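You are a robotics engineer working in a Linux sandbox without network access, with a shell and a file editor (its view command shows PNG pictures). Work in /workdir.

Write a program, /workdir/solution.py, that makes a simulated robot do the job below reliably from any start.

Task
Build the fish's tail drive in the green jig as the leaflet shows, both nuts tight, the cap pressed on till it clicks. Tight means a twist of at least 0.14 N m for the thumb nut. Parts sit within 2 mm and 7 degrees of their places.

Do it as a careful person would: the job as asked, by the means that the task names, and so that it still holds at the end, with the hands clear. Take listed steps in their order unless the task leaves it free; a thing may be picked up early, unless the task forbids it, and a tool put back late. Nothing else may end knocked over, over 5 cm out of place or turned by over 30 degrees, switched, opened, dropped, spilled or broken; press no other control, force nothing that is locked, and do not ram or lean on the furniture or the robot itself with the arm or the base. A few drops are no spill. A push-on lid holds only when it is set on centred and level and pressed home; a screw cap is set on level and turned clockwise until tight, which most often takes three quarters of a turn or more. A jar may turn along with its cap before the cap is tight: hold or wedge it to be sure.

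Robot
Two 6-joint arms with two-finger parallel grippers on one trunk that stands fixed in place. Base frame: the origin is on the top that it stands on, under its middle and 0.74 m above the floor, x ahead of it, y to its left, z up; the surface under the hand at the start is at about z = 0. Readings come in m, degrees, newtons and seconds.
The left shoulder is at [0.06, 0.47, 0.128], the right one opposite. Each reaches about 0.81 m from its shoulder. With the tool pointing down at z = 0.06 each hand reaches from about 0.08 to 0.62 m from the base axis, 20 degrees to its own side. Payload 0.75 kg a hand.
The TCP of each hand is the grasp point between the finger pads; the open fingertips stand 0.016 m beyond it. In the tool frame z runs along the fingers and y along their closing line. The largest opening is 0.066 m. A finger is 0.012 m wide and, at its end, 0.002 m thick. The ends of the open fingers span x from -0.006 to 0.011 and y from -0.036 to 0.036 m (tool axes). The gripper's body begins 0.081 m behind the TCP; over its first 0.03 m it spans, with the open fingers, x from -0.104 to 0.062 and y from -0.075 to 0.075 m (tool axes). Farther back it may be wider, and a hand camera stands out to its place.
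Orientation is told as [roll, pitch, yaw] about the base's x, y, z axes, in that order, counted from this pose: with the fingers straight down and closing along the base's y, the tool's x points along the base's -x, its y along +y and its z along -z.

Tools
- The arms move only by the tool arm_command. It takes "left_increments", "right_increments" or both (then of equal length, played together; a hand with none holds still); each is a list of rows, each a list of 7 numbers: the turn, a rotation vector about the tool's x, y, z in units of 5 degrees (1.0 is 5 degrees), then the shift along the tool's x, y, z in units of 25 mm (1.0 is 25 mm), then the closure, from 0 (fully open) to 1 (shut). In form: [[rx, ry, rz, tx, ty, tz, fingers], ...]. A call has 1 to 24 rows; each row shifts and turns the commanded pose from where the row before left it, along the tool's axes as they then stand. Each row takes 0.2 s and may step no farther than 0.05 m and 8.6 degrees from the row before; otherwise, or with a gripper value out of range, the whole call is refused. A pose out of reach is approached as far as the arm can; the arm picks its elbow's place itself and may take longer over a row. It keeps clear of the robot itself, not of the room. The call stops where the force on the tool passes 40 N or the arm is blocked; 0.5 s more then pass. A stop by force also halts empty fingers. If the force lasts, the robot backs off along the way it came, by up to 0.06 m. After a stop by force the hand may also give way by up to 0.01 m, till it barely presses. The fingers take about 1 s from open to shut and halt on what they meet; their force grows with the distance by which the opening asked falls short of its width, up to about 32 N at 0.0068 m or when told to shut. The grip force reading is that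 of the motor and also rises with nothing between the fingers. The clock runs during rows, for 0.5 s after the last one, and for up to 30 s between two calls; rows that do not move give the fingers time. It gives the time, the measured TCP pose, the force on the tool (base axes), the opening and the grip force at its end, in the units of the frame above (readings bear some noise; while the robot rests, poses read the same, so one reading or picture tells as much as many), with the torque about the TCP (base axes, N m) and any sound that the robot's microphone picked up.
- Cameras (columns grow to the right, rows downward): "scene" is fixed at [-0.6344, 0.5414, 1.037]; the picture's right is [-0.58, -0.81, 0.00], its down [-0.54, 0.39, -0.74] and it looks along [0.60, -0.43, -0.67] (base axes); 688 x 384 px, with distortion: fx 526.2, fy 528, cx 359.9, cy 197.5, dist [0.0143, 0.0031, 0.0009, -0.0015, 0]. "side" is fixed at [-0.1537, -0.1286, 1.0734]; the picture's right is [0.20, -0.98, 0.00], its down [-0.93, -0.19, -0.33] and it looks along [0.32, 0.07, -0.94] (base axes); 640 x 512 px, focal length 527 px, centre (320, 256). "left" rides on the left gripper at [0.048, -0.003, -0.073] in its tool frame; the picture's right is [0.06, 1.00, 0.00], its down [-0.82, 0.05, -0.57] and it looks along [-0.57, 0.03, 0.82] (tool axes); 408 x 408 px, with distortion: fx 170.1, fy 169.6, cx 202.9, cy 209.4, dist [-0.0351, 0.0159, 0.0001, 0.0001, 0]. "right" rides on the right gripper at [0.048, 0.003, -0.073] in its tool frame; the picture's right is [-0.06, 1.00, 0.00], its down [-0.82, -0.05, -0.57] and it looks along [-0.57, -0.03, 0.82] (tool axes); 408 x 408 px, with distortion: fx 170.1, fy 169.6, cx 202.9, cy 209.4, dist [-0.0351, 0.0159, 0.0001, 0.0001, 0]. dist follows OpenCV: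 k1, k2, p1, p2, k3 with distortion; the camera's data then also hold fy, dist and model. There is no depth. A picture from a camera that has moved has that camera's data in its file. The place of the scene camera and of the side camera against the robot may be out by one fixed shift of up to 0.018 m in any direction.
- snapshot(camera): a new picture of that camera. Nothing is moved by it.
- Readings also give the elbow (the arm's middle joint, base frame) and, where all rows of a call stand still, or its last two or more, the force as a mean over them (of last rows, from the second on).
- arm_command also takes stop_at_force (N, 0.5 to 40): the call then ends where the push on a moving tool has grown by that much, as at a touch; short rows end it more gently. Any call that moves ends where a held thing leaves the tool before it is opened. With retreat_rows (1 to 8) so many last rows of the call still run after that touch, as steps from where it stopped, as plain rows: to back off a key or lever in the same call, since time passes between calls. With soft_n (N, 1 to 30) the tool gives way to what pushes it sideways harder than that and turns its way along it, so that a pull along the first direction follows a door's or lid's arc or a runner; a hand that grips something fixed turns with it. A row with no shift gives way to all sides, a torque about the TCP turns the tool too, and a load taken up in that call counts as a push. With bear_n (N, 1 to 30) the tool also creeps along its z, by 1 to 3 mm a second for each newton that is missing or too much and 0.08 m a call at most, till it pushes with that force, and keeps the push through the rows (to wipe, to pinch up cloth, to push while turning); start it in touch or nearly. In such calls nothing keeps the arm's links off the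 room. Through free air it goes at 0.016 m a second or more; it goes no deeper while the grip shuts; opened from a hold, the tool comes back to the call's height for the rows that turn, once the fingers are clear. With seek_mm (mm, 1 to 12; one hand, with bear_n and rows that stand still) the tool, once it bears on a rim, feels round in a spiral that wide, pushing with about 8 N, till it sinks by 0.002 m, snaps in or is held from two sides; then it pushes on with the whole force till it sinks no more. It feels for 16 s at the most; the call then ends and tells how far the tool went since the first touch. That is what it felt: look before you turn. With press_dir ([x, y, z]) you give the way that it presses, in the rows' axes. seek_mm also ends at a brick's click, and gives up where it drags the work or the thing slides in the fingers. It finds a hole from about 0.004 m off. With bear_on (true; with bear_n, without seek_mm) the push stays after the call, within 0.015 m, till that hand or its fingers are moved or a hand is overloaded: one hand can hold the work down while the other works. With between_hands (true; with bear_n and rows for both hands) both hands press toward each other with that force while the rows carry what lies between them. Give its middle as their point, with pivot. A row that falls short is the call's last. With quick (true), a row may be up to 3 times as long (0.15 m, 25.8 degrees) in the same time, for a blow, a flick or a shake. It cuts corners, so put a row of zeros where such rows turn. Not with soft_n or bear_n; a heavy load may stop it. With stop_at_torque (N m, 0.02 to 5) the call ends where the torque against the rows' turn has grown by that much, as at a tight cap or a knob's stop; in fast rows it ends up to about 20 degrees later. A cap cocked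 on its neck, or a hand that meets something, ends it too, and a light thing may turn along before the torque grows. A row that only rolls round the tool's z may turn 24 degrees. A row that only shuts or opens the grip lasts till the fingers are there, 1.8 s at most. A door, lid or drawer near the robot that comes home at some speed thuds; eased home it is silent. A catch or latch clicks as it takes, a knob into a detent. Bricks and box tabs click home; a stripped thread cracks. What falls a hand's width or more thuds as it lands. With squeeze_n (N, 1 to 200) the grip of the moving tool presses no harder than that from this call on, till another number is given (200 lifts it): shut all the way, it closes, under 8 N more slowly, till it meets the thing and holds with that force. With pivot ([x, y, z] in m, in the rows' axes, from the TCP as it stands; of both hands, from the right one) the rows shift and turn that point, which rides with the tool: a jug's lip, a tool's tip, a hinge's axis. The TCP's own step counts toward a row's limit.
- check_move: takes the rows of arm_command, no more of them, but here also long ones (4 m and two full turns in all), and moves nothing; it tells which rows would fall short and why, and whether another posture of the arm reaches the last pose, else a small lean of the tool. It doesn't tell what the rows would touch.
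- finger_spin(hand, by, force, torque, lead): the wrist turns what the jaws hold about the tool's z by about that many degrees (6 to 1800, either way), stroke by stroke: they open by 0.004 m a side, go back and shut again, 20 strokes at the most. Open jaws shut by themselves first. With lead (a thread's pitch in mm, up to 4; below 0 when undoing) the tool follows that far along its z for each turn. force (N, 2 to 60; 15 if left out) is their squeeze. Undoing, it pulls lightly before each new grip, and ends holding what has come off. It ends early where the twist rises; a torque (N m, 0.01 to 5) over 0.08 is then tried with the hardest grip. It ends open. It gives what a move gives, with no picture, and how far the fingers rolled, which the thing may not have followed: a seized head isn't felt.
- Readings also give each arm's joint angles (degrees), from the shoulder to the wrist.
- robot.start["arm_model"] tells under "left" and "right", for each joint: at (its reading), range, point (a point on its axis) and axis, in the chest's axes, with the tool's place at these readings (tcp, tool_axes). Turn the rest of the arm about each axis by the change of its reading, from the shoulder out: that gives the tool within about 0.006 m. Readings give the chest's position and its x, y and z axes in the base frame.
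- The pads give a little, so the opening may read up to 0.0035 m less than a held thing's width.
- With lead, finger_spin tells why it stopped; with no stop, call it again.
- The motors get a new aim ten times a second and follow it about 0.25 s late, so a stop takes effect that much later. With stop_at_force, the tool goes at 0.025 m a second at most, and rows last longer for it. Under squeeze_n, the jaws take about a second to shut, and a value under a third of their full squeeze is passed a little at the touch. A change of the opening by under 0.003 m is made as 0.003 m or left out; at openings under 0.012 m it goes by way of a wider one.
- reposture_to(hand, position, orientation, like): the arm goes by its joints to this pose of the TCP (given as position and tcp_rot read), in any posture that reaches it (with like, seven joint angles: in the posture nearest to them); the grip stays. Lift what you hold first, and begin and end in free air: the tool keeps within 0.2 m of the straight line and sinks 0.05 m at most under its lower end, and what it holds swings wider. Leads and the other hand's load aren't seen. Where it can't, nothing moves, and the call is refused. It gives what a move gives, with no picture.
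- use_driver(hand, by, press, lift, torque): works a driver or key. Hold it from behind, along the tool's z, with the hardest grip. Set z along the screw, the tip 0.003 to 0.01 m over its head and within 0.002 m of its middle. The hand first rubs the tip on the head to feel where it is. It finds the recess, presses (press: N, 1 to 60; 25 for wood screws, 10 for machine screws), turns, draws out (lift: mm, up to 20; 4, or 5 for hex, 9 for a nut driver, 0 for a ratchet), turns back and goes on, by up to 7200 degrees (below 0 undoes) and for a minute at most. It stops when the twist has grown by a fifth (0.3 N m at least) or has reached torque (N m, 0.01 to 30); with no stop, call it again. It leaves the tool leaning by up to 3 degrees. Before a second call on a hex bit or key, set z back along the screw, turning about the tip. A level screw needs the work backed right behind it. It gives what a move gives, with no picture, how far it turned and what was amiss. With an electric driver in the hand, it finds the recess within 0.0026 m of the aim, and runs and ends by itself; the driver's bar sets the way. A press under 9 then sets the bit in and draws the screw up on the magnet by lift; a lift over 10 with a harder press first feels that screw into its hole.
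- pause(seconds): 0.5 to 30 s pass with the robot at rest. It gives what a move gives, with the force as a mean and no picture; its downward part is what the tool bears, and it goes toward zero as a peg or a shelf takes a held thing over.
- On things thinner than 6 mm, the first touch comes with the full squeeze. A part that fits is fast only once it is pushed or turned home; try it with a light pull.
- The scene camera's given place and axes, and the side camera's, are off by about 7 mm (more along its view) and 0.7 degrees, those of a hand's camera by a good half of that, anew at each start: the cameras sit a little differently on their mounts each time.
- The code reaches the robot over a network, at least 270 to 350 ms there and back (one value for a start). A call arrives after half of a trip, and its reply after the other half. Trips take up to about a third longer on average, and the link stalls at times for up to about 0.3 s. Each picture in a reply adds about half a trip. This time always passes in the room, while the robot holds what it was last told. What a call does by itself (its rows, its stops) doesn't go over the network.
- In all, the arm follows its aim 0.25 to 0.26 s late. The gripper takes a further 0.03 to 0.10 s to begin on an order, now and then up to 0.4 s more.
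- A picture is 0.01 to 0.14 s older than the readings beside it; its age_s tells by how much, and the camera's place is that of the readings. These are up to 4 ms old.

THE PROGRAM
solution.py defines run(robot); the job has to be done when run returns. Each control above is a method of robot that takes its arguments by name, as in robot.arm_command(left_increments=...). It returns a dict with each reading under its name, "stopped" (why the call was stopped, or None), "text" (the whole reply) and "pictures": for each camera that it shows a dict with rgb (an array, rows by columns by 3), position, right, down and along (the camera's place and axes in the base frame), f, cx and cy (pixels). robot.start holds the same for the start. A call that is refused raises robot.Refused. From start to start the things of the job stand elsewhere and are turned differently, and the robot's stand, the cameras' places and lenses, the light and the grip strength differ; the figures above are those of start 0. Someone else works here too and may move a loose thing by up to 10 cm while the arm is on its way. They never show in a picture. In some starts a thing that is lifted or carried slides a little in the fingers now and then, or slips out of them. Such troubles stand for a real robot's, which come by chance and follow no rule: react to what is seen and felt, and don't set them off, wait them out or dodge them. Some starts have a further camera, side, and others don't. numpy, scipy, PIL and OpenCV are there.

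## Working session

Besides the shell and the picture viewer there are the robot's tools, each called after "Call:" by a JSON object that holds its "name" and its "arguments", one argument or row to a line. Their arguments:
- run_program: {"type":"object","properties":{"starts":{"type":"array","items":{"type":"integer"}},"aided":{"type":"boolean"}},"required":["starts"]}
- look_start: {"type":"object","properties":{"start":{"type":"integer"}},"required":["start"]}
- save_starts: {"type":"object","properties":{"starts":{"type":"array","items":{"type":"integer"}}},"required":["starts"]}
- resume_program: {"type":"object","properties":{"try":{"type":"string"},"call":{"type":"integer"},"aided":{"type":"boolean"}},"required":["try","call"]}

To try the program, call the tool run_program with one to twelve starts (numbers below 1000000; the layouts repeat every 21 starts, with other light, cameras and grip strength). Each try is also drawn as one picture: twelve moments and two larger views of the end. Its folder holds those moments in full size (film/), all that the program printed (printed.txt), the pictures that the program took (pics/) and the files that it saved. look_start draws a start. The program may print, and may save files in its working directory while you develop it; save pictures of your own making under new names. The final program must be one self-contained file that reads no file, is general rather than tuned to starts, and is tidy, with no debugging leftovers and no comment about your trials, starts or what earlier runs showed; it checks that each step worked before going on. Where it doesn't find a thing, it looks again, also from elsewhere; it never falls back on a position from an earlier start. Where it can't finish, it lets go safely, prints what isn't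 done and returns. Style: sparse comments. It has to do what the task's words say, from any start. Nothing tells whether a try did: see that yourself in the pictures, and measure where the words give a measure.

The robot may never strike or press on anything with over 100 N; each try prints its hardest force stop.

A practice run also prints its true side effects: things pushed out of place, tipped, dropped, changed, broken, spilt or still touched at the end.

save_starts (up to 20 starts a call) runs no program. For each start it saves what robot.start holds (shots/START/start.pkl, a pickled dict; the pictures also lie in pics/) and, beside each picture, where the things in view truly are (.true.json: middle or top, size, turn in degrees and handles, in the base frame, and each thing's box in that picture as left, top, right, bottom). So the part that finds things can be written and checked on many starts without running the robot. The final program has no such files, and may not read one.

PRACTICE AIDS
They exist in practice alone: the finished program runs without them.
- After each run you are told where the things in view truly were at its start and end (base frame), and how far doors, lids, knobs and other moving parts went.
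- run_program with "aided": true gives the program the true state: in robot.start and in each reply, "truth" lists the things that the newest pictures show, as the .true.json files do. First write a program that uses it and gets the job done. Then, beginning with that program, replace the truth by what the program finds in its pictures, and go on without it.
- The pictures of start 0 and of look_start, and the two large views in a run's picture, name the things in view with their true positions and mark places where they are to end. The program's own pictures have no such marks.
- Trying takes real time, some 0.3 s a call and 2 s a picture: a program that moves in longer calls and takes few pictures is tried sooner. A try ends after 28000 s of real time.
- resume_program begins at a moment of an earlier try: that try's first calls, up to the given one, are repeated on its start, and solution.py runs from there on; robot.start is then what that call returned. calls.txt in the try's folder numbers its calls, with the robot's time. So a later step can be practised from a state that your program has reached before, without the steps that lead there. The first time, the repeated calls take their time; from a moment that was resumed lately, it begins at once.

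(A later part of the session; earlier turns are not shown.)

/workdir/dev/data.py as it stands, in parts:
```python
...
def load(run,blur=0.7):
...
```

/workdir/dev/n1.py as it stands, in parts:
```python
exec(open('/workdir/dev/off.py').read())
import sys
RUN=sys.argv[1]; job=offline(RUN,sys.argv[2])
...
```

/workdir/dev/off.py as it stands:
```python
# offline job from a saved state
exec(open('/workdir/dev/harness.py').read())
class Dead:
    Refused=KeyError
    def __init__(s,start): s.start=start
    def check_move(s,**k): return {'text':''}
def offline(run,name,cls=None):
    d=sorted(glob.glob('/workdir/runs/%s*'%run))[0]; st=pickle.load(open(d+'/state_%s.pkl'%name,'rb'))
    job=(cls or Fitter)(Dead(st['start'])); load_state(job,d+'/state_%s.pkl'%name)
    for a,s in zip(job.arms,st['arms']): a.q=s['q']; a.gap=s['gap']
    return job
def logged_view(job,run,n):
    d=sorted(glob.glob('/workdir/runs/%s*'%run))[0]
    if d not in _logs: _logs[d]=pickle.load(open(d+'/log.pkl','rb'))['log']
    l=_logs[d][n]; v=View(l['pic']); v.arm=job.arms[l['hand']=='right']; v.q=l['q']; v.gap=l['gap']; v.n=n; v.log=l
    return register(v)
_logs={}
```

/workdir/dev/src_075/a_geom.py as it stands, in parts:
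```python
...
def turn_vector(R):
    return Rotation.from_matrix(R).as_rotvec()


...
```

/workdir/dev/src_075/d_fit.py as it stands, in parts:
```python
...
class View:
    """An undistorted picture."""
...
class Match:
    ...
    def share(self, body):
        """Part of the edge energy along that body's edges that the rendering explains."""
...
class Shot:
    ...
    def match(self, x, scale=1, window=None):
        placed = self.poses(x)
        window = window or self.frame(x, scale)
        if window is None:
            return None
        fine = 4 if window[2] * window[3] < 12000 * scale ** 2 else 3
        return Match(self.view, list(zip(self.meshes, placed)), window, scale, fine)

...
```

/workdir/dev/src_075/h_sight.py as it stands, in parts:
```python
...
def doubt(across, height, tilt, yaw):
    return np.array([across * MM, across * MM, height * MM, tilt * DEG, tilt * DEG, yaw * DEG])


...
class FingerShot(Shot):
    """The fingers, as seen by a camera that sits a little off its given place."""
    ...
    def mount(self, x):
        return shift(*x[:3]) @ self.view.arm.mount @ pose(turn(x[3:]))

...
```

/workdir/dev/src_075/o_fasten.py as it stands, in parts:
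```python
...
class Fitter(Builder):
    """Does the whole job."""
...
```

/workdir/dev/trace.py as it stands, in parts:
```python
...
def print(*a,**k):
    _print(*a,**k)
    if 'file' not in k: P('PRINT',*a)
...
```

View /workdir/v/b.jpg

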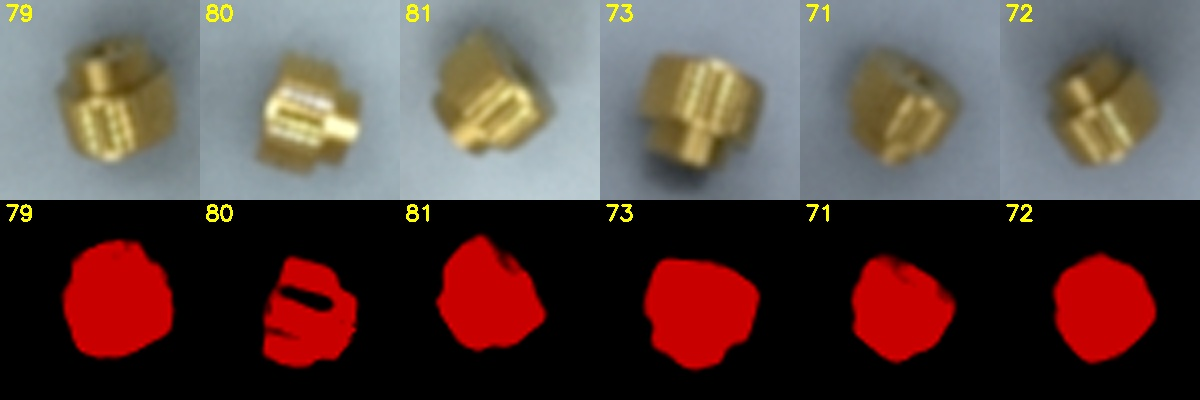

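View /workdir/v/a.jpg

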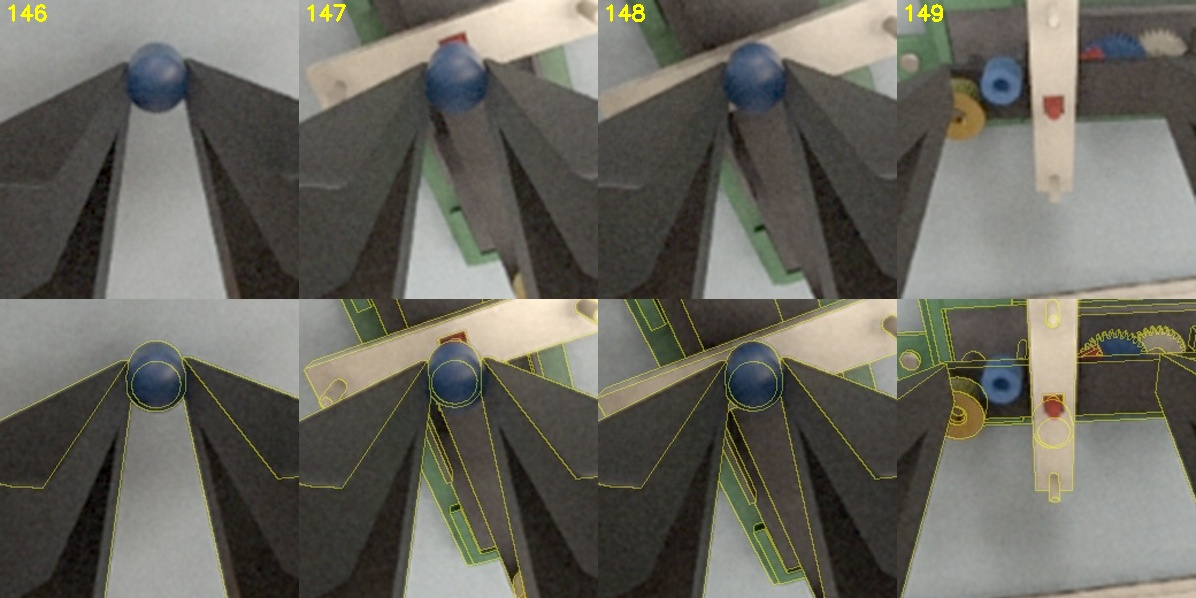

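```bash
cd /workdir; for d in runs/05[2-9]* runs/06* runs/07*; do awk -v d=$(basename $d) '/==== /{n=$4" "$5} /SLID/{print d, n, $0}' $d/trace.txt 2>/dev/null; done | sed 's/t=[0-9]*//; s/  */ /g' | cut -c1-100 | awk '{print}' | tail -90
```

```text
052_start150 bridge [259] SLID 0.62 -> 0.71 [-1.85 -0.07 -0.03 0.11 0.91 -0.06]
052_start151 bridge [251] SLID 0.70 -> 0.77 [-0.38 0.46 4.05 -0.18 -3.02 0.44]
052_start152 chassis [73] SLID 0.31 -> 0.63 [-8.22 -0.14 0.97 -0.96 0.55 0.16]
055_start168 chassis [82] SLID 27 [-1.1 0.3 2.2 0.2 -1.4 0.3]
055_start180 nut 2 [432] SLID 77 [3. 0.3 4.7 0.1 1.8 0.4]
057_start206 cap [639] SLID 96 [ 1.8 0.2 -5. -0. -0.6 0.6]
059_start223 chassis [70] SLID 25 [ 0.3 -0. 7.9 0.6 -0.2 0. ]
059_start224 sector [230] SLID 60 [0.3 0. 0.2 0.1 4.1 0.1]
059_start230 fin [685] SLID 107 [ 0.2 -0.1 1. -0.1 0.4 -0. ]
064_start252 bridge [295] SLID 72 [-1.5 0.2 4.8 0.4 -1.9 0.2]
064_start253 nut 2 [450] SLID 78 [-0.8 0.1 -1.2 -0.4 -2.1 1.1]
064_start254 chassis [106] SLID 33 [-0.8 -0.4 7.2 0.1 -2.8 -0.3]
064_start254 fin [820] SLID 118 [ 3.4 -0.2 1.6 -0.3 -3. -0.3]
064_start255 fin [699] SLID 105 [-2.5 -0.1 2.5 -0.3 2.5 -0. ]
064_start257 middle [206] SLID 50 [-1.7 -0.1 -2.6 -0. 12.9 1. ]
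064_start257 middle [240] SLID 54 [-0.1 -0.1 1.1 0. -6.3 0.2]
064_start259 cap [643] SLID 90 [-0.4 -0. 0.3 0. 3.8 -1.3]
064_start262 bridge [280] SLID 67 [ 1.1 -0.3 -4.1 -0.2 2.2 -0.3]
065_start270 sector [295] SLID 68 [-3.4 -0. 0.8 -0. -2. -2.1]
066_start267 motor [144] SLID 39 [-4.5 0.1 11.5 0.3 -9.9 0.2]
071_start281 cap [1046] SLID 119 [-0.8 -0.1 1.2 -1.3 5.9 1.9]
071_start281 fin [1182] SLID 140 [ 2.7 0.1 -1. 0.1 -0.7 0.3]
072_start287 nut 2 [837] SLID 125 [-5.1 -0.1 6.5 -0.3 -1.1 0.5]
072_start287 nut 2 [940] SLID 138 [-2. -0. 3.5 -0.4 -5.8 -0.3]
075_start315 cap [932] SLID 147 [-2.2 -0. 5.6 0.1 0.6 -0.6]
075_start319 chassis [94] SLID 29 [ 0.3 1.5 -1.3 0.7 1.3 1.2]
075_start319 crown [134] SLID 39 [ 1.2 1.2 -2.7 -0.5 -0.7 -5.2]
075_start319 motor [168] SLID 46 [-2.5 0.5 3.9 -4.8 -4.4 -0.3]
075_start319 motor [171] SLID 47 [ 2.3 0.1 -4.3 -0.8 1.6 0.3]
075_start319 middle [201] SLID 53 [ 0. 0.7 -1.1 0.2 3.3 -4.2]
075_start320 bridge [320] SLID 63 [-1.4 -0. 4.1 0.1 -1.3 0.2]
075_start324 sector [215] SLID 49 [ 1.8 0.4 -5.5 -0.2 10. -1.5]
```

```bash
cd /workdir; export OMP_NUM_THREADS=1; python - <<'E'
import cv2,numpy as np
d='runs/075_start324/'
import os; print(sorted(os.listdir(d))[:8], len(os.listdir(d+'pics')) if os.path.exists(d+'pics') else None)
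t=[cv2.imread(d+'ov_%03d.jpg'%n)[220:580,240:580] for n in (48,49,50,51)]
cv2.imwrite('v/b.jpg',np.hstack(t))
E
```

```text
['calls.txt', 'film', 'film.png', 'ov_016.jpg', 'ov_017.jpg', 'ov_018.jpg', 'ov_019.jpg', 'ov_020.jpg'] 450
```

View /workdir/v/b.jpg

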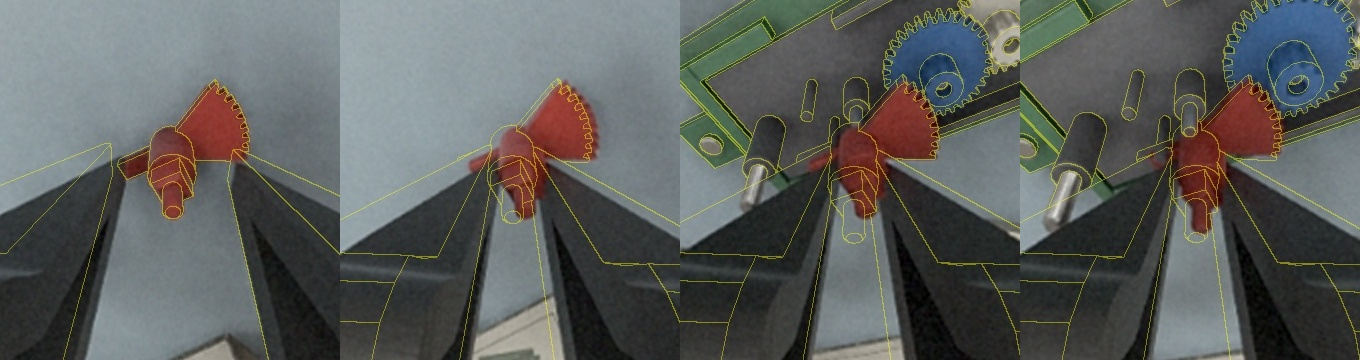

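```bash
cd /workdir; export OMP_NUM_THREADS=1 OPENBLAS_NUM_THREADS=1; cat src/g_arm.py | sed -n 1,110p; cat > dev/m1.py <<'E'
exec(open('/workdir/dev/off.py').read())
import sys
np.set_printoptions(linewidth=200,precision=1,suppress=True)
for d in sorted(sum([glob.glob('/workdir/runs/%s*'%p) for p in sys.argv[1:]],[])):
    RUN=d.split('/')[-1]
    if not os.path.exists(d+'/log.pkl') or not os.path.exists(d+'/state_stock.pkl'): continue
    job=offline(RUN,'stock'); fresh=Fitter(Dead(job.rig.robot.start))
    logged_view(job,RUN,0); L=_logs[d]; out=RUN
    for arm,f in zip(job.arms,fresh.arms):
        ns=[n for n,l in enumerate(L) if l['hand']==arm.hand]
        sh=[]
        for n in ns[:4]+ns[-12::4]:
            m=FingerShot(logged_view(job,RUN,n)).match(np.zeros(6)); sh.append((m.share(0),m.share(1)))
        sh=np.array(sh); x=np.r_[(arm.mount-f.mount)[:3,3]*1e3,turn_vector(f.mount[:3,:3].T@arm.mount[:3,:3])/DEG]
        out+=' | %s %s blur %.1f sh %.2f %.2f later %.2f'%(arm.hand[0],x,arm.blur,*sh[:4].mean(0),sh[4:].mean())
    print(out,flush=True); _logs.clear()
E
grep -n "^import\|^from" dev/harness.py dev/lib.py | head; python - <<'E'
s=open('/workdir/dev/m1.py').read().replace("import sys","import sys,os"); open('/workdir/dev/m1.py','w').write(s)
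E
python dev/m1.py 075 074 064
```

```text
# ---------------------------------------------------------------- arms

OPEN = 66 * MM
TIP = 15.8 * MM
# Spread of an arm's errors: joint offsets, joint sag for each N m, and the tool's pose on the wrist.
ARM_ERRORS = np.r_[np.array([1.5, 1.5, 1.5, 3, 3, 3, 0.001, 0.1, 0.2, 0.7, 0.7, 0.001]) * DEG,
                   np.array([0.5, 0.4, 1.0]) * MM, np.full(3, 0.2 * DEG)]


class Trouble(Exception):
    """A step did not work out."""


class Arm:
    """Tracks the pose an arm was told to hold, and the pose at which its tool truly is."""

    def __init__(self, rig, hand):
        self.rig, self.hand = rig, hand
        start = rig.robot.start
        self.chain = Chain(start['arm_model'][hand], start['chest position'])
        self.errors = np.zeros(18)
        self.take(start)
        self.mount, self.blur, self.table = inv(self.read) @ View(start['pictures'][hand]).given, 0.8, None
        self.closure, self.load, self.width, self.tours = 1 - min(self.gap / OPEN, 1), None, 0.0, 0
        self.lose_aim()

    def take(self, reply):
        angles = Rotation.from_euler('xyz', reply[self.hand + '_tcp_rot'], degrees=True)
        self.read = pose(angles.as_matrix() @ DOWN, reply[self.hand + '_position'])
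        q = np.array(reply[self.hand + '_joint angles'])[JOINTS] * DEG
        exact = self.chain.refine(self.read, q)
        self.q = exact if exact is not None and np.abs(exact - q).max() < DEG else q
        self.gap = reply[self.hand + '_finger_gap']
        self.force = np.array(reply[self.hand + '_ft_force'])
        self.twist = reply[self.hand + '_moment'][2]

    def true(self, q, errors=None):
        errors = self.errors if errors is None else errors
        return self.chain.tool(q + errors[:6] + errors[6:12] * self.chain.torques(q)) @ twist(errors[12:])

    @property
    def tool(self):
        return self.true(self.q)

    def joints(self, goal, near=None):
        """The readings at which the tool truly has that pose, or None."""
        goal = goal @ inv(twist(self.errors[12:]))
        q = self.chain.solve(goal) if near is None else self.chain.refine(goal, near + self.errors[:6])
        if q is None:
            return None
        q = q - self.errors[:6] - self.errors[6:12] * self.chain.torques(q)
        if near is None:
            q[5] = wrap(q[5])
        return q if self.chain.allows(q) else None

    def lag(self, q, direction):
        """How far each joint's aim leads its reading when it moves that way, or is best left at rest (0)."""
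        load = self.chain.torques(q)[1]
        middle = np.array([0, -0.12 - 0.125 * load, -0.45, 0, 0, 0]) * DEG
        width = np.array([0.14, 0.15 + 0.08 * abs(load), 0.42, 0.18, 0.22, 0.25]) * DEG
        return middle + direction * width

    def lose_aim(self):
        measured = 'now the measured one' in (self.rig.reply.get('stopped') or '')
        self.aim_q = self.q + self.lag(self.q, 0) * (not measured)
        self.aim, self.synced = self.chain.tool(self.aim_q), False

    def sync(self):
        """Makes the aim known again by setting it to where the arm rests."""
        if not self.synced:
            self.aim_q = self.q + self.lag(self.q, 0)
            self.aim = self.chain.tool(self.aim_q)
            angles = Rotation.from_matrix(self.aim[:3, :3] @ DOWN).as_euler('xyz', degrees=True)
            self.rig.call('reposture_to', hand=self.hand, position=self.aim[:3, 3].tolist(),
                          orientation=angles.tolist(), like=np.insert(self.q / DEG, 2, 0).tolist())
            self.synced = True

    def rows(self, aims):
        rows, last = [], self.aim
        for q in aims:
            T = self.chain.tool(q)
            step = untwist(inv(last) @ T)
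            rows.append([*(step[3:] / (5 * DEG)).tolist(), *(step[:3] / 0.025).tolist(), float(self.closure)])
            last = T
        return rows

    def send(self, aims, **options):
        """One row for each set of joint aims."""
        for first in range(0, len(aims), 24):
            batch = aims[first:first + 24]
            reply = self.rig.call('arm_command', **{self.hand + '_increments': self.rows(batch)}, **options)
            fault = reply['stopped'] or next((key for key in reply if 'out of reach' in key), None)
            if fault:
                self.lose_aim()
                raise Trouble(f'the {self.hand} arm stopped: {fault}')
            self.aim_q, self.aim = batch[-1], self.chain.tool(batch[-1])

    def paced(self, aims, speed):
        """Rows along joint aims that start and end gently."""
        aims = np.array([self.aim_q, *aims])
        aims = np.concatenate([np.linspace(a, b, int(np.abs(b - a).max() / (4 * DEG)) + 2)[:-1]
                               for a, b in zip(aims, aims[1:])] + [aims[-1:]])
        tools = [self.chain.tool(q) for q in aims]
        steps = [untwist(inv(a) @ b) for a, b in zip(tools, tools[1:])]
        times = np.cumsum([0] + [max(norm(s[:3]) / (0.2 * speed), norm(s[3:]) / (7.5 * DEG), 1e-9) for s in steps])
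        count = int(np.ceil(times[-1])) + (2 if times[-1] > 1 else 0)
        paces = np.minimum(np.minimum(np.arange(count) + 1, count - np.arange(count)) * 0.36, 1)
        at = np.cumsum(paces) / paces.sum() * times[-1]
dev/lib.py:1:import glob,pickle,sys,time,inspect
dev/lib.py:3:from sheet import *
064_start252 | l [-5.2 -3.   3.6  0.2 -0.1  0.3] blur 0.5 sh 0.73 0.72 later 0.43 | r [ 1.3  0.6 -6.2  0.7 -0.   0.6] blur 0.8 sh 0.61 0.66 later 0.40
064_start253 | l [-1.6 -3.7  0.5 -0.   0.3 -0.3] blur 0.8 sh 0.72 0.76 later 0.61 | r [-2.6 -3.1  8.6  0.2  0.3  0. ] blur 0.5 sh 0.76 0.80 later 0.62
064_start254 | l [ 3.1 -3.7 -4.5  0.2  0.3 -0.1] blur 0.8 sh 0.71 0.66 later 0.31 | r [ 1.7  1.2  0.7  0.2 -0.3  0.2] blur 0.8 sh 0.74 0.73 later 0.39
064_start255 | l [ 0.4  1.2  7.8 -0.   0.4 -0.1] blur 0.5 sh 0.73 0.80 later 0.57 | r [-4.5  1.9  8.2  0.2 -0.3 -0.3] blur 0.8 sh 0.76 0.81 later 0.54
064_start256 | l [-5.4  3.8  5.   0.2  0.  -0.2] blur 0.8 sh 0.70 0.71 later 0.56 | r [ 6.8 -7.5 -9.7 -0.2  0.4 -0.1] blur 0.8 sh 0.61 0.62 later 0.48
064_start257 | l [ 1.2 -1.3  2.8 -0.   0.1  0.2] blur 0.5 sh 0.70 0.72 later 0.68 | r [-3.3 -0.8  5.5 -0.1  0.1 -0.4] blur 1.0 sh 0.66 0.75 later 0.75
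064_start259 | l [-1.   0.4 -0.8  0.3  0.2 -0.1] blur 0.8 sh 0.69 0.75 later 0.54 | r [-1.  -2.5  1.9  0.1 -0.6  0.1] blur 0.5 sh 0.70 0.77 later 0.56
064_start261 | l [-4.5  3.3  1.9 -0.1  0.   0. ] blur 0.5 sh 0.66 0.71 later 0.51 | r [ 2.8  3.3 -3.   0.1 -0.6  0.5] blur 0.8 sh 0.76 0.78 later 0.37
064_start262 | l [ 2.7 -3.  -1.3 -0.3  0.4 -0.1] blur 1.0 sh 0.70 0.74 later 0.47 | r [ 2.3  2.6 -0.3 -0.1 -0.4 -0.2] blur 0.5 sh 0.76 0.79 later 0.42
064_start264 | l [-3.7  0.2  5.2  0.   0.  -0.1] blur 0.8 sh 0.75 0.75 later 0.58 | r [ 4.1  4.4 -8.7 -0.2 -0.3 -0. ] blur 0.5 sh 0.59 0.63 later 0.42
074_start304 | l [-0.2  2.6  7.1 -0.   0.4 -0.4] blur 1.0 sh 0.71 0.66 later 0.61 | r [-3.   3.7 -0.   0.6  0.1 -0.2] blur 1.0 sh 0.63 0.71 later 0.43
074_start308 | l [4.5 1.8 0.4 0.3 0.  0.4] blur 1.0 sh 0.68 0.69 later 0.54 | r [-5.6 -2.1  3.5  0.2 -0.3  0.1] blur 0.8 sh 0.68 0.75 later 0.58
075_start315 | l [ 4.6  2.7 -1.5  0.   0.4 -0.2] blur 1.0 sh 0.68 0.67 later 0.61 | r [-2.7 -1.4  4.6  0.1 -0.2 -0.3] blur 0.5 sh 0.71 0.75 later 0.65
075_start316 | l [ 0.1  1.2 -0.5 -0.3  0.4  0. ] blur 0.8 sh 0.68 0.72 later 0.68 | r [-2.7  2.1  4.2  0.4 -0.  -0.2] blur 0.8 sh 0.71 0.73 later 0.49
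075_start317 | l [ 0.6  3.3  3.2 -0.5  0.4 -0.2] blur 0.5 sh 0.72 0.74 later 0.52 | r [ 0.2  2.2 -2.7  0.4  0.1 -0.1] blur 0.5 sh 0.77 0.75 later 0.39
075_start318 | l [-3.6  3.6  2.5 -0.   0.3 -0.1] blur 0.5 sh 0.69 0.72 later 0.58 | r [-2.1  1.1 -1.9  0.1 -0.1 -0. ] blur 1.0 sh 0.65 0.66 later 0.51
075_start319 | l [-6.2  2.9  4.9  0.7 -0.2  0.8] blur 1.0 sh 0.23 0.61 later 0.14 | r [ 3.3 -2.3 -3.6 -0.   0.   0. ] blur 0.5 sh 0.71 0.74 later 0.47
075_start320 | l [ 4.7 -0.1 -3.7  0.3 -0.2  0.3] blur 0.5 sh 0.74 0.76 later 0.62 | r [ 4.3  2.3 -3.   0.6 -0.1  0.1] blur 0.8 sh 0.72 0.75 later 0.47
075_start321 | l [ 0.3  0.2 -1.4 -0.  -0.1  0.2] blur 0.8 sh 0.75 0.75 later 0.75 | r [-4.2  3.4 -1.7  0.1  0.3 -0.1] blur 0.5 sh 0.63 0.78 later 0.52
075_start322 | l [-0.2 -0.8  1.3  0.1  0.1  0.4] blur 1.0 sh 0.71 0.71 later 0.63 | r [ 3.7 -0.4 -7.2  0.1 -0.1 -0.2] blur 1.0 sh 0.57 0.62 later 0.48
075_start323 | l [-4.6 -2.4  8.5 -0.3  0.3  0.1] blur 0.5 sh 0.75 0.74 later 0.53 | r [ 1.3 -0.3 -4.6 -0.1 -0.4 -0.1] blur 0.8 sh 0.64 0.75 later 0.47
```

```bash
cd /workdir; export OMP_NUM_THREADS=1 OPENBLAS_NUM_THREADS=1; ls runs/075_start324/pics | head -12; cat runs/075_start324/pics/$(ls runs/075_start324/pics | grep json | head -1) | head -c 700; echo; cat > dev/m2.py <<'E'
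exec(open('/workdir/dev/off.py').read())
import sys,os,json,time
from PIL import Image
np.set_printoptions(linewidth=200,precision=1,suppress=True)
def views_of(d,arm):
    fs=sorted(glob.glob(d+'/pics/*_%s.json'%arm.hand)); fs=[f for f in fs if not f.endswith('true.json') and not os.path.basename(f).startswith('000')][:4]; out=[]
    for f in fs:
        p=json.load(open(f)); p['rgb']=np.array(Image.open(f[:-5]+'.png')); v=View(p); v.arm=arm; v.gap=0.0659; v.blur=0.8; out.append(v)
    return out
if __name__=='__main__':
  for RUN in sys.argv[1:]:
    d=glob.glob('/workdir/runs/%s*'%RUN)[0]
    st=pickle.load(open(d+'/state_stock.pkl','rb')); job=Fitter(Dead(st['start']))
    arm=job.arms[0]; views=views_of(d,arm); shots=[FingerShot(v) for v in views]; sigma=doubt(3,5,.35,.35)
    def sh(x): return np.mean([[m.share(0),m.share(1)] for m in (s.match(x) for s in shots)],0)
    for k,s in enumerate(shots):
        t=time.time(); x=fit([s],sigma,None,(16,11,7,4,2))[0]; print(RUN,'view',k,x*U,sh(x)*100,'%.1fs'%(time.time()-t))
    for a,b in itertools.product((-5,0,5),(-7,0,7)):
        x0=np.r_[-0.57*b,a,0.82*b,0,0,0]*MM; t=time.time()
        x=fit(shots[:2],sigma,x0,(11,7,4,2))[0]; print('   ',a,b,x*U,sh(x)*100,'%.1fs'%(time.time()-t))
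E
python dev/m2.py 075_start324 075_start319
```

```text
000_left.json
000_left.png
000_right.json
000_right.png
000_scene.json
000_scene.png
000_side.json
000_side.png
009_right.json
009_right.png
011_right.json
011_right.png
{"position": [0.2293, 0.3102, 0.3969], "right": [-0.0576, 0.9983, 0.0083], "down": [0.8228, 0.0428, 0.5666], "along": [0.5653, 0.0395, -0.8239], "f": 170.1, "cx": 202.9, "cy": 209.4, "fy": 169.6, "dist": [-0.0351, 0.0159, 0.0001, 0.0001, 0], "model": "radial", "age_s": 0.038}
075_start324 view 0 [ 0.7 -0.4  3.1  0.3 -0.2 -0.1] [34.3  0.2] 0.2s
075_start324 view 1 [ 2.7 -2.  -1.1  0.1 -0.2 -0.3] [20.7  0.5] 0.2s
075_start324 view 2 [-0.2  0.   3.6  0.2 -0.1 -0.1] [31.9  0.2] 0.2s
075_start324 view 3 [ 2.4 -1.2  3.1  0.1 -0.2 -0. ] [35.6  1.3] 0.2s
    -5 -7 [ 6.2 -4.3 -6.2 -0.5  0.1  0.3] [18.1 20.9] 0.3s
    -5 0 [ 6.2 -4.7 -4.3 -0.4  0.3 -0. ] [19.9 19.6] 0.4s
    -5 7 [ 6.4 -4.5 -2.5 -0.1  0.2 -0. ] [23.7 18.8] 0.3s
    0 -7 [ 6.2 -4.6 -4.3 -0.4  0.2 -0. ] [19.8 19.7] 0.3s
    0 0 [ 2.6 -1.8 -1.2  0.3 -0.3 -0.3] [20.8  0.6] 0.2s
    0 7 [ 0.1 -0.5  3.9 -0.1  0.1 -0.2] [32.4  0.2] 0.3s
    5 -7 [ 6.2 -4.8 -4.1 -0.4  0.3 -0.1] [20.2 19.3] 0.4s
    5 0 [ 5.8 -4.8 -5.1 -0.2  0.2 -0.3] [19.8 13.6] 0.4s
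    5 7 [ 0.2 -0.1  3.3  0.3 -0.2 -0.2] [33.   0.3] 0.4s
075_start319 view 0 [-5.2 -4.   2.   0.5  0.5 -0.7] [52.9 24.4] 0.2s
075_start319 view 1 [-5.3  1.3  3.4  0.3 -0.   0.4] [21.6 16.1] 0.2s
075_start319 view 2 [-5.5 -3.6  2.6  0.6  0.5 -0.6] [54.8 21.8] 0.2s
075_start319 view 3 [-3.4  0.1 -0.1 -0.1  0.1 -0.1] [ 1.9 21.7] 0.2s
    -5 -7 [ 1.8 -5.1 -6.6 -0.5 -0.8  1.6] [40.8  9.5] 0.4s
    -5 0 [-8.1  0.4 11.9  0.5 -0.   0.2] [75.5 78.9] 0.3s
    -5 7 [-8.1  0.4 11.9  0.5 -0.   0.2] [75.5 78.9] 0.2s
    0 -7 [-0.7  0.2 -7.9 -0.5 -0.1  0.1] [15.1 22.9] 0.4s
    0 0 [-5.9 -2.9  3.9  0.7  0.3 -0.5] [57.2 26.1] 0.3s
    0 7 [-8.1  0.4 11.9  0.5 -0.   0.2] [75.5 78.9] 0.2s
    5 -7 [ 3.2  5.3 -6.2 -1.1  0.5 -2.1] [ 5.5 37.8] 0.4s
    5 0 [-5.8  3.3  4.   0.6 -0.2  0.9] [21.6 59.5] 0.3s
    5 7 [-8.1  0.4 11.9  0.5 -0.   0.2] [75.5 79. ] 0.2s
```

```bash
cd /workdir; export OMP_NUM_THREADS=1 OPENBLAS_NUM_THREADS=1; cat > dev/m3.py <<'E'
__name__='x'
exec(open('/workdir/dev/m2.py').read())
for RUN,h in (('075_start324',0),('064_start256',1),('075_start322',1)):
    d=glob.glob('/workdir/runs/%s*'%RUN)[0]
    st=pickle.load(open(d+'/state_stock.pkl','rb')); job=Fitter(Dead(st['start']))
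    arm=job.arms[h]; views=views_of(d,arm); shots=[FingerShot(v) for v in views]
    R=arm.mount[:3,:3]; sigma=block_diag(R@np.diag((np.array([3,3,8])*MM)**2)@R.T,np.eye(3)*(.35*DEG)**2)
    def sh(x): return np.mean([[m.share(0),m.share(1)] for m in (s.match(x) for s in shots)],0)
    res=[]
    for a,b,c in itertools.product((-5,0,5),(-5,0,5),(-20,-10,0,10,20)):
        x0=np.r_[R@[a,b,c],0,0,0]*MM
        x=fit(shots[:2],sigma,x0,(11,7,4,2))[0]; res.append((sh(x).sum(),a,b,c,np.r_[R.T@x[:3],x[3:]]*U,sh(x)*100))
    res.sort(key=lambda r:-r[0]); print(RUN,'good',sum(r[0]>res[0][0]-.1 for r in res))
    for r in res[:12]: print('  ',*r[1:])
E
python dev/m3.py
```

```text
075_start324 good 6
   5 -5 0 [-4.  -7.3 -2.1  0.1  0.2  0. ] [71.5 68.8]
   -5 -5 -10 [-4.  -7.3 -2.1  0.1  0.2  0. ] [71.4 68.8]
   0 -5 0 [-4.  -7.3 -2.1  0.1  0.2  0. ] [71.2 69. ]
   -5 -5 0 [-4.  -7.3 -2.1  0.1  0.2  0. ] [71.2 69. ]
   -5 -5 10 [-4.  -7.3 -2.1  0.1  0.2  0. ] [71.2 68.9]
   0 -5 -10 [-4.  -7.3 -2.1  0.1  0.2  0. ] [71.2 68.9]
   0 -5 -20 [ -0.2  -4.8 -14.5   0.2  -0.    0.7] [ 1.9 54.9]
   5 -5 -20 [ -0.2  -5.3 -18.   -0.2   0.3   0. ] [ 0.4 48.7]
   -5 -5 20 [-4.  -3.7 -6.6 -0.4  0.1  0. ] [21.2 20.3]
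   5 0 0 [-4.3 -2.8 -7.2 -0.4  0.3 -0. ] [19.9 19.9]
   -5 0 10 [-4.2 -2.8 -7.2 -0.4  0.2 -0. ] [19.7 19.8]
   -5 0 0 [-4.3 -2.8 -7.2 -0.4  0.3 -0. ] [19.9 19.6]
064_start256 good 14
   0 0 -10 [ -7.9   0.4 -11.6  -0.2   0.4  -0.2] [60.2 61. ]
   -5 -5 10 [ -7.9   0.4 -11.6  -0.2   0.4  -0.2] [60.1 60.9]
   5 0 -20 [ -7.9   0.4 -11.6  -0.2   0.4  -0.1] [60. 61.]
   0 5 -20 [ -7.9   0.4 -11.6  -0.2   0.4  -0.1] [60.1 60.9]
   0 -5 0 [ -7.9   0.3 -11.5  -0.2   0.4  -0.1] [60.4 60.7]
   -5 0 0 [ -7.9   0.4 -11.6  -0.2   0.3  -0.1] [60. 61.]
   -5 -5 0 [ -7.9   0.4 -11.6  -0.2   0.4  -0.2] [60.4 60.6]
   -5 5 -20 [ -7.9   0.4 -11.6  -0.2   0.4  -0.1] [60.2 60.8]
   0 0 0 [ -7.9   0.4 -11.6  -0.2   0.4  -0.1] [60. 61.]
   -5 -5 -10 [ -7.9   0.4 -11.6  -0.2   0.4  -0.1] [59.9 61. ]
   0 0 -20 [ -8.    0.4 -11.6  -0.2   0.4  -0.2] [60.2 60.7]
   -5 0 -10 [ -7.9   0.4 -11.6  -0.2   0.4  -0.2] [59.9 61. ]
075_start322 good 26
   0 -5 20 [-0.5  1.  -8.1  0.  -0.1 -0.2] [54.  59.6]
   0 5 0 [-0.5  1.  -8.1 -0.  -0.1 -0.2] [53.2 59.2]
   0 0 -10 [-0.5  1.  -8.2 -0.  -0.1 -0.2] [52.4 59.5]
   -5 0 -10 [-0.5  1.  -8.2 -0.  -0.1 -0.2] [52.5 59.4]
   0 -5 10 [-0.5  1.  -8.2 -0.  -0.1 -0.2] [52.3 59.4]
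   0 5 -20 [-0.6  1.3 -8.5  0.1 -0.1 -0.2] [52.8 58.9]
   -5 0 0 [-0.5  1.  -8.2 -0.  -0.2 -0.2] [51.5 59.7]
   -5 -5 0 [-0.5  1.  -8.2 -0.  -0.2 -0.2] [51.4 59.7]
   0 0 -20 [-0.5  1.  -8.2 -0.1 -0.1 -0.2] [51.7 59.3]
   0 0 0 [-0.4  1.  -8.3 -0.  -0.2 -0.2] [50.9 59.9]
   -5 5 -20 [-0.5  1.1 -8.4 -0.  -0.1 -0.2] [50.8 59.7]
   -5 -5 10 [-0.4  1.  -8.3 -0.1 -0.2 -0.2] [50.6 59.9]
```

```bash
cd /workdir; ls; ls dev src; wc -l src/*
```

```text
dev
pics
runs
shots
solution.py
src
start0
tab.py
v
dev:
__pycache__
an1.py
an2.py
an3.py
an4.py
an5.py
an6.py
an7.py
b1.py
b2.py
b3.py
bundle.py
c1.py
c2.py
cache_004.pkl
cache_007.pkl
cache_008_start1.pkl
cache_011_start25.pkl
cache_011_start4.pkl
cache_011_start46.pkl
cal_011_start25.pkl
cal_011_start4.pkl
cal_011_start46.pkl
crops.py
data.py
data2.py
dims.pkl
driver.py
ed.py
exp1.py
f2.py
f3.py
f_chassis.py
f_jig.py
f_small.py
fin_fit.pkl
fin_pose.pkl
final.py
finger.pkl
finger2.pkl
finstat.py
finstat2.py
g1.py
g_arm_old.py
harness.py
k1.py
k2.py
k3.py
kin.py
lib.py
lint.py
m1.py
m2.py
m3.py
mk.py
models0.py
mos.py
mounts.pkl
moved.py
mv.py
n1.py
n2.py
n3.py
n4.py
n5.py
n6.py
n7.py
new_arm.pkl
new_chassis.pkl
new_crown.pkl
new_middle.pkl
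new_motor.pkl
new_nut.pkl
new_sector.pkl
off.py
ov.py
p1.py
p2.py
p3.py
p4.py
p5.py
p6.py
p7.py
parts0.py
plot.py
s035.py
scan1.py
scan2.py
seekbias.py
shape.py
sheet.py
src_052
src_055
src_058
src_063
src_065
src_072
src_075
stat.py
sv.py
t1.py
t10.py
t11.py
t12.py
t13.py
t14.py
t2.py
t3.py
t4.py
t5.py
t6.py
t7.py
t8.py
t9.py
t_col.py
t_col2.py
t_find1.py
t_find2.py
t_find3.py
t_plan.py
topple.py
tr.py
trace.py
u1.py
u2.py
u3.py
u4.py
v1.py
v2.py
v3.py
why.py
x0.py

src:
a_geom.py
b_mesh.py
c_parts.py
d_fit.py
e_search.py
f_chain.py
g_arm.py
h_sight.py
i_space.py
j_survey.py
k_find.py
l_plan.py
m_pick.py
n_build.py
o_fasten.py
   100 src/a_geom.py
   117 src/b_mesh.py
   197 src/c_parts.py
   254 src/d_fit.py
   141 src/e_search.py
    78 src/f_chain.py
   227 src/g_arm.py
   207 src/h_sight.py
   144 src/i_space.py
   121 src/j_survey.py
   178 src/k_find.py
   216 src/l_plan.py
   329 src/m_pick.py
   319 src/n_build.py
   186 src/o_fasten.py
  2814 total
```

```bash
cd /workdir; cat src/h_sight.py
```

```text
# ---------------------------------------------------------------- sight

def doubt(across, height, tilt, yaw):
    return np.array([across * MM, across * MM, height * MM, tilt * DEG, tilt * DEG, yaw * DEG])


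class Body:
    """Meshes that move as one. Its pose is in the base frame, in the body that it sits on, or in the hand.

    One picture tells depth badly, so a fit may also take it for nearer or farther than it is, by about `depth`.
    """

    def __init__(self, members, pose, sigma=None, held=False, on=None, depth=1.2 * MM):
        self.members = members if isinstance(members, list) else [(members, np.eye(4))]
        self.pose, self.sigma, self.held, self.on, self.depth = pose, sigma, held, on, depth


def look(arm):
    view = View(arm.rig.ask('snapshot', camera=arm.hand)['pictures'][arm.hand])
    view.arm, view.q, view.gap = arm, arm.q, arm.gap
    return register(view)


def register(view):
    """Gives the view what is known by now of its arm and camera."""
    arm = view.arm
    view.tool = arm.true(view.q)
    view.pose, view.blur = view.tool @ arm.mount, arm.blur
    if arm.table is not getattr(view, 'table', None):
        view.table, view.maps = arm.table, {}
    quads = np.concatenate([apply(T, mesh.faces) for mesh, T in zip(FINGERS, finger_poses(arm.mount, view.gap))])
    index, _ = raster(view, quads, (0, 0, view.w, view.h), 1)
    view.free = cv2.erode((index == 0).astype(np.float32), np.ones((5, 5), np.uint8))
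    return view


def finger_poses(mount, gap):
    return [inv(mount) @ shift(y=side * gap / 2) for side in (1, -1)]


class FingerShot(Shot):
    """The fingers, as seen by a camera that sits a little off its given place."""

    def __init__(self, view):
        super().__init__(view, FINGERS, 2, (0, 130, view.w, 270))

    def mount(self, x):
        return shift(*x[:3]) @ self.view.arm.mount @ pose(turn(x[3:]))

    def poses(self, x):
        return finger_poses(self.mount(x), self.view.gap)


def calibrate_camera(arm, views):
    """Finds how the camera sits, and how sharp it is, from the fingers in its pictures."""
    def likeness(x):
        return np.mean([match.share(0) + match.share(1) for match in (shot.match(x) for shot in shots)])

    shots, sigma = [FingerShot(view) for view in views], doubt(3, 5, 0.35, 0.35)
    x = max((fit([shot], sigma, None, (16, 11, 7, 4, 2))[0] for shot in shots), key=likeness)
    x = fit(shots, sigma, x, (2, 1))[0]
    scores = {}
    for blur in (0.5, 0.75, 1.0, 1.3, 1.7):
        for view in views:
            view.blur = blur
        scores[blur] = likeness(x)
    arm.mount, arm.blur = shots[0].mount(x), max(scores, key=scores.get)


class Sighting(Shot):
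    """Fits bodies, and the tool's own small error, to a view. Only the first `framed` bodies set the window."""

    def __init__(self, view, bodies, framed=1, tool=doubt(0.7, 0.7, 0.2, 0.2), coarse=(), scales=(2, 1), start=None):
        self.bodies, self.firsts = bodies, np.cumsum([0] + [len(body.members) for body in bodies])
        super().__init__(view, [mesh for body in bodies for mesh, _ in body.members] + FINGERS, self.firsts[framed])
        loose = [body for body in bodies if body.sigma is not None]
        self.slots = [7 + 7 * loose.index(body) if body in loose else None for body in bodies]
        spreads = [tool, [1.5 * MM]] + [s for body in loose for s in (body.sigma, [body.depth])]
        self.prior = block_diag(*(s if np.ndim(s) == 2 else np.diag(np.square(s)) for s in spreads))
        self.x, self.H = np.zeros(len(self.prior)), None
        if start is not None:
            self.x[7:13] = untwist(inv(bodies[0].pose) @ start)
        if coarse:
            self.view = painted(view, self.meshes[:self.framed]) if view.rgb is view.photo else view
            self.refine(coarse)
            self.view = view
        self.refine(scales)

    def refine(self, scales):
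        self.x, self.H = fit([self], self.prior, self.x, scales)

    def placed(self, k, x=None):
        x = self.x if x is None else x
        body, slot = self.bodies[k], self.slots[k]
        T = body.pose @ twist(x[slot:slot + 6]) if slot else body.pose.copy()
        return self.placed(self.bodies.index(body.on), x) @ T if body.on else T

    def poses(self, x):
        mount = self.view.arm.mount
        eyes = inv(self.view.tool @ twist(x[:6]) @ mount), inv(mount)
        frames = [eyes[body.held] @ self.placed(k, x) for k, body in enumerate(self.bodies)]
        for T, slot in zip(frames, self.slots):
            if slot:
                T[:3, 3] *= 1 + x[slot + 6] / norm(T[:3, 3])
        return [T @ local for T, body in zip(frames, self.bodies) for _, local in body.members] \
            + finger_poses(mount, self.view.gap + x[6])

    def seen(self, k=0):
        """The body's pose as this arm would have it from here."""
        return self.view.tool @ inv(self.view.tool @ twist(self.x[:6])) @ self.placed(k)

    def share(self, k=0):
        return self.last.share(self.firsts[k]) if self.last else 0.0

    def coloured(self):
        """How much of the first body shows the paints that it should have."""
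        if not self.last:
            return 0.0
        (x0, y0, w, h), fine, paints = self.last.window, self.last.fine, self.meshes[0].paints
        index, found = self.last.index[fine // 2::fine, fine // 2::fine], [[0.0]]
        for paint in set(paints.tolist()) & set(PAINTS):
            inside = np.isin(index, np.flatnonzero(paints == paint) + 1)
            found.append(paint_map(self.view, paint)[y0:y0 + h, x0:x0 + w][inside] > 0)
        return np.concatenate(found).mean()

    def tool_weight(self):
        """Whitens the error of the tool's pose as the picture alone tells it."""
        H = self.H + block_diag(np.zeros((6, 6)), np.linalg.inv(self.prior[6:, 6:]))
        H = H[:6, :6] - H[:6, 6:] @ np.linalg.solve(H[6:, 6:], H[6:, :6])
        spread = np.linalg.inv(H / 4 + np.diag(doubt(50, 50, 10, 10) ** -2.0)) + np.diag(doubt(0.2, 0.2, 0.06, 0.06) ** 2)
        return np.linalg.inv(np.linalg.cholesky(spread))


def coarse_scales(view, body):
    mesh = body.members[0][0]
    where = (view.tool @ body.pose if body.held else body.pose)[:3, 3]
    size = norm(mesh.high - mesh.low) * view.f / norm(view.pose[:3, 3] - where)
    return sorted({int(np.clip(size / parts, 2, 12)) for parts in (18, 36)}, reverse=True)


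class Calibration:
    """The arms' errors and the jig's pose, from all sightings of the jig."""

    def __init__(self, arms, jig):
        self.arms, self.first, self.jig = arms, jig, jig
        self.x, self.records = np.zeros(3 + 18 * len(arms)), {}
        self.sigma = np.r_[0.05, 0.05, 0.3, np.tile(ARM_ERRORS, len(arms))]
        self.spread = np.diag(self.sigma ** 2)

    def add(self, sighting, jig):
        """Takes a sighting in which the jig was held fixed at that pose."""
        view = sighting.view
        self.records[view.arm.hand, view.q.tobytes()] = \
            view.arm, view.q, inv(jig) @ view.tool @ twist(sighting.x[:6]), sighting.tool_weight()

    def slots(self, arm):
        return np.r_[:3, 3 + 18 * self.arms.index(arm) + np.arange(18)]

    def in_jig(self, arm, q, x):
        return inv(self.first @ flat(x[0], x[1], 0, x[2])) @ arm.true(q, x[3:])

    def solve(self, rounds=3):
        for _ in range(rounds):
            H, g = np.diag(self.sigma ** -2.0), -self.x / self.sigma ** 2
            for arm, q, T, weight in self.records.values():
                slots = self.slots(arm)
                r, J = jacobian(lambda x: weight @ untwist(inv(T) @ self.in_jig(arm, q, x)), self.x[slots])
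                trust = 1 / (1 + r @ r / 12)
                H[np.ix_(slots, slots)] += trust * J.T @ J
                g[slots] -= trust * J.T @ r
            self.spread = np.linalg.inv(H)
            self.x = self.x + self.spread @ g
        self.jig = self.first @ flat(self.x[0], self.x[1], 0, self.x[2])
        for arm in self.arms:
            arm.errors = self.x[self.slots(arm)[3:]]

    def tool_doubt(self, arm, q):
        """How far the tool may be from where it is reckoned, against the jig."""
        slots = self.slots(arm)
        T = self.in_jig(arm, q, self.x[slots])
        J = jacobian(lambda x: untwist(inv(T) @ self.in_jig(arm, q, x)), self.x[slots])[1]
        return np.hypot(np.sqrt(np.diag(J @ self.spread[np.ix_(slots, slots)] @ J.T)), doubt(0.4, 0.4, 0.15, 0.15))


def blobs(view, paint, height):
    """Outlines on a level at that height of the patches of one paint."""
    mask = (paint_map(view, paint) * view.free > 0.5).astype(np.uint8)
    labels = cv2.connectedComponents(cv2.morphologyEx(mask, cv2.MORPH_CLOSE, np.ones((3, 3), np.uint8)))[1]
    v, u = np.nonzero(labels)
    rays = view.rays(u, v)
    fall = -rays[:, 2] / np.linalg.norm(rays, axis=1)
    depth = (view.pose[2, 3] - height) / np.maximum(-rays[:, 2], 1e-3)
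    spots, areas = view.pose[:2, 3] + rays[:, :2] * depth[:, None], (depth / view.f) ** 2 / np.maximum(-rays[:, 2], 1e-3)
    order = np.argsort(labels[v, u], kind='stable')
    for k in np.split(order, np.flatnonzero(np.diff(labels[v, u][order])) + 1):
        if len(k) >= 4 and fall[k].mean() > 0.5:
            yield spots[k], areas[k].sum()


def visible(view, body):
    """The part of a body that lies in the picture and is not hidden by the fingers."""
    local = apply(inv(view.pose) @ body.pose, body.members[0][0].cloud)
    u, v = view.project(local).round().clip(-1, 9999).astype(int).T
    inside = (local[:, 2] > 0.02) & (u >= 0) & (v >= 0) & (u < view.w) & (v < view.h)
    return view.free[v[inside], u[inside]].sum() / len(local)
```

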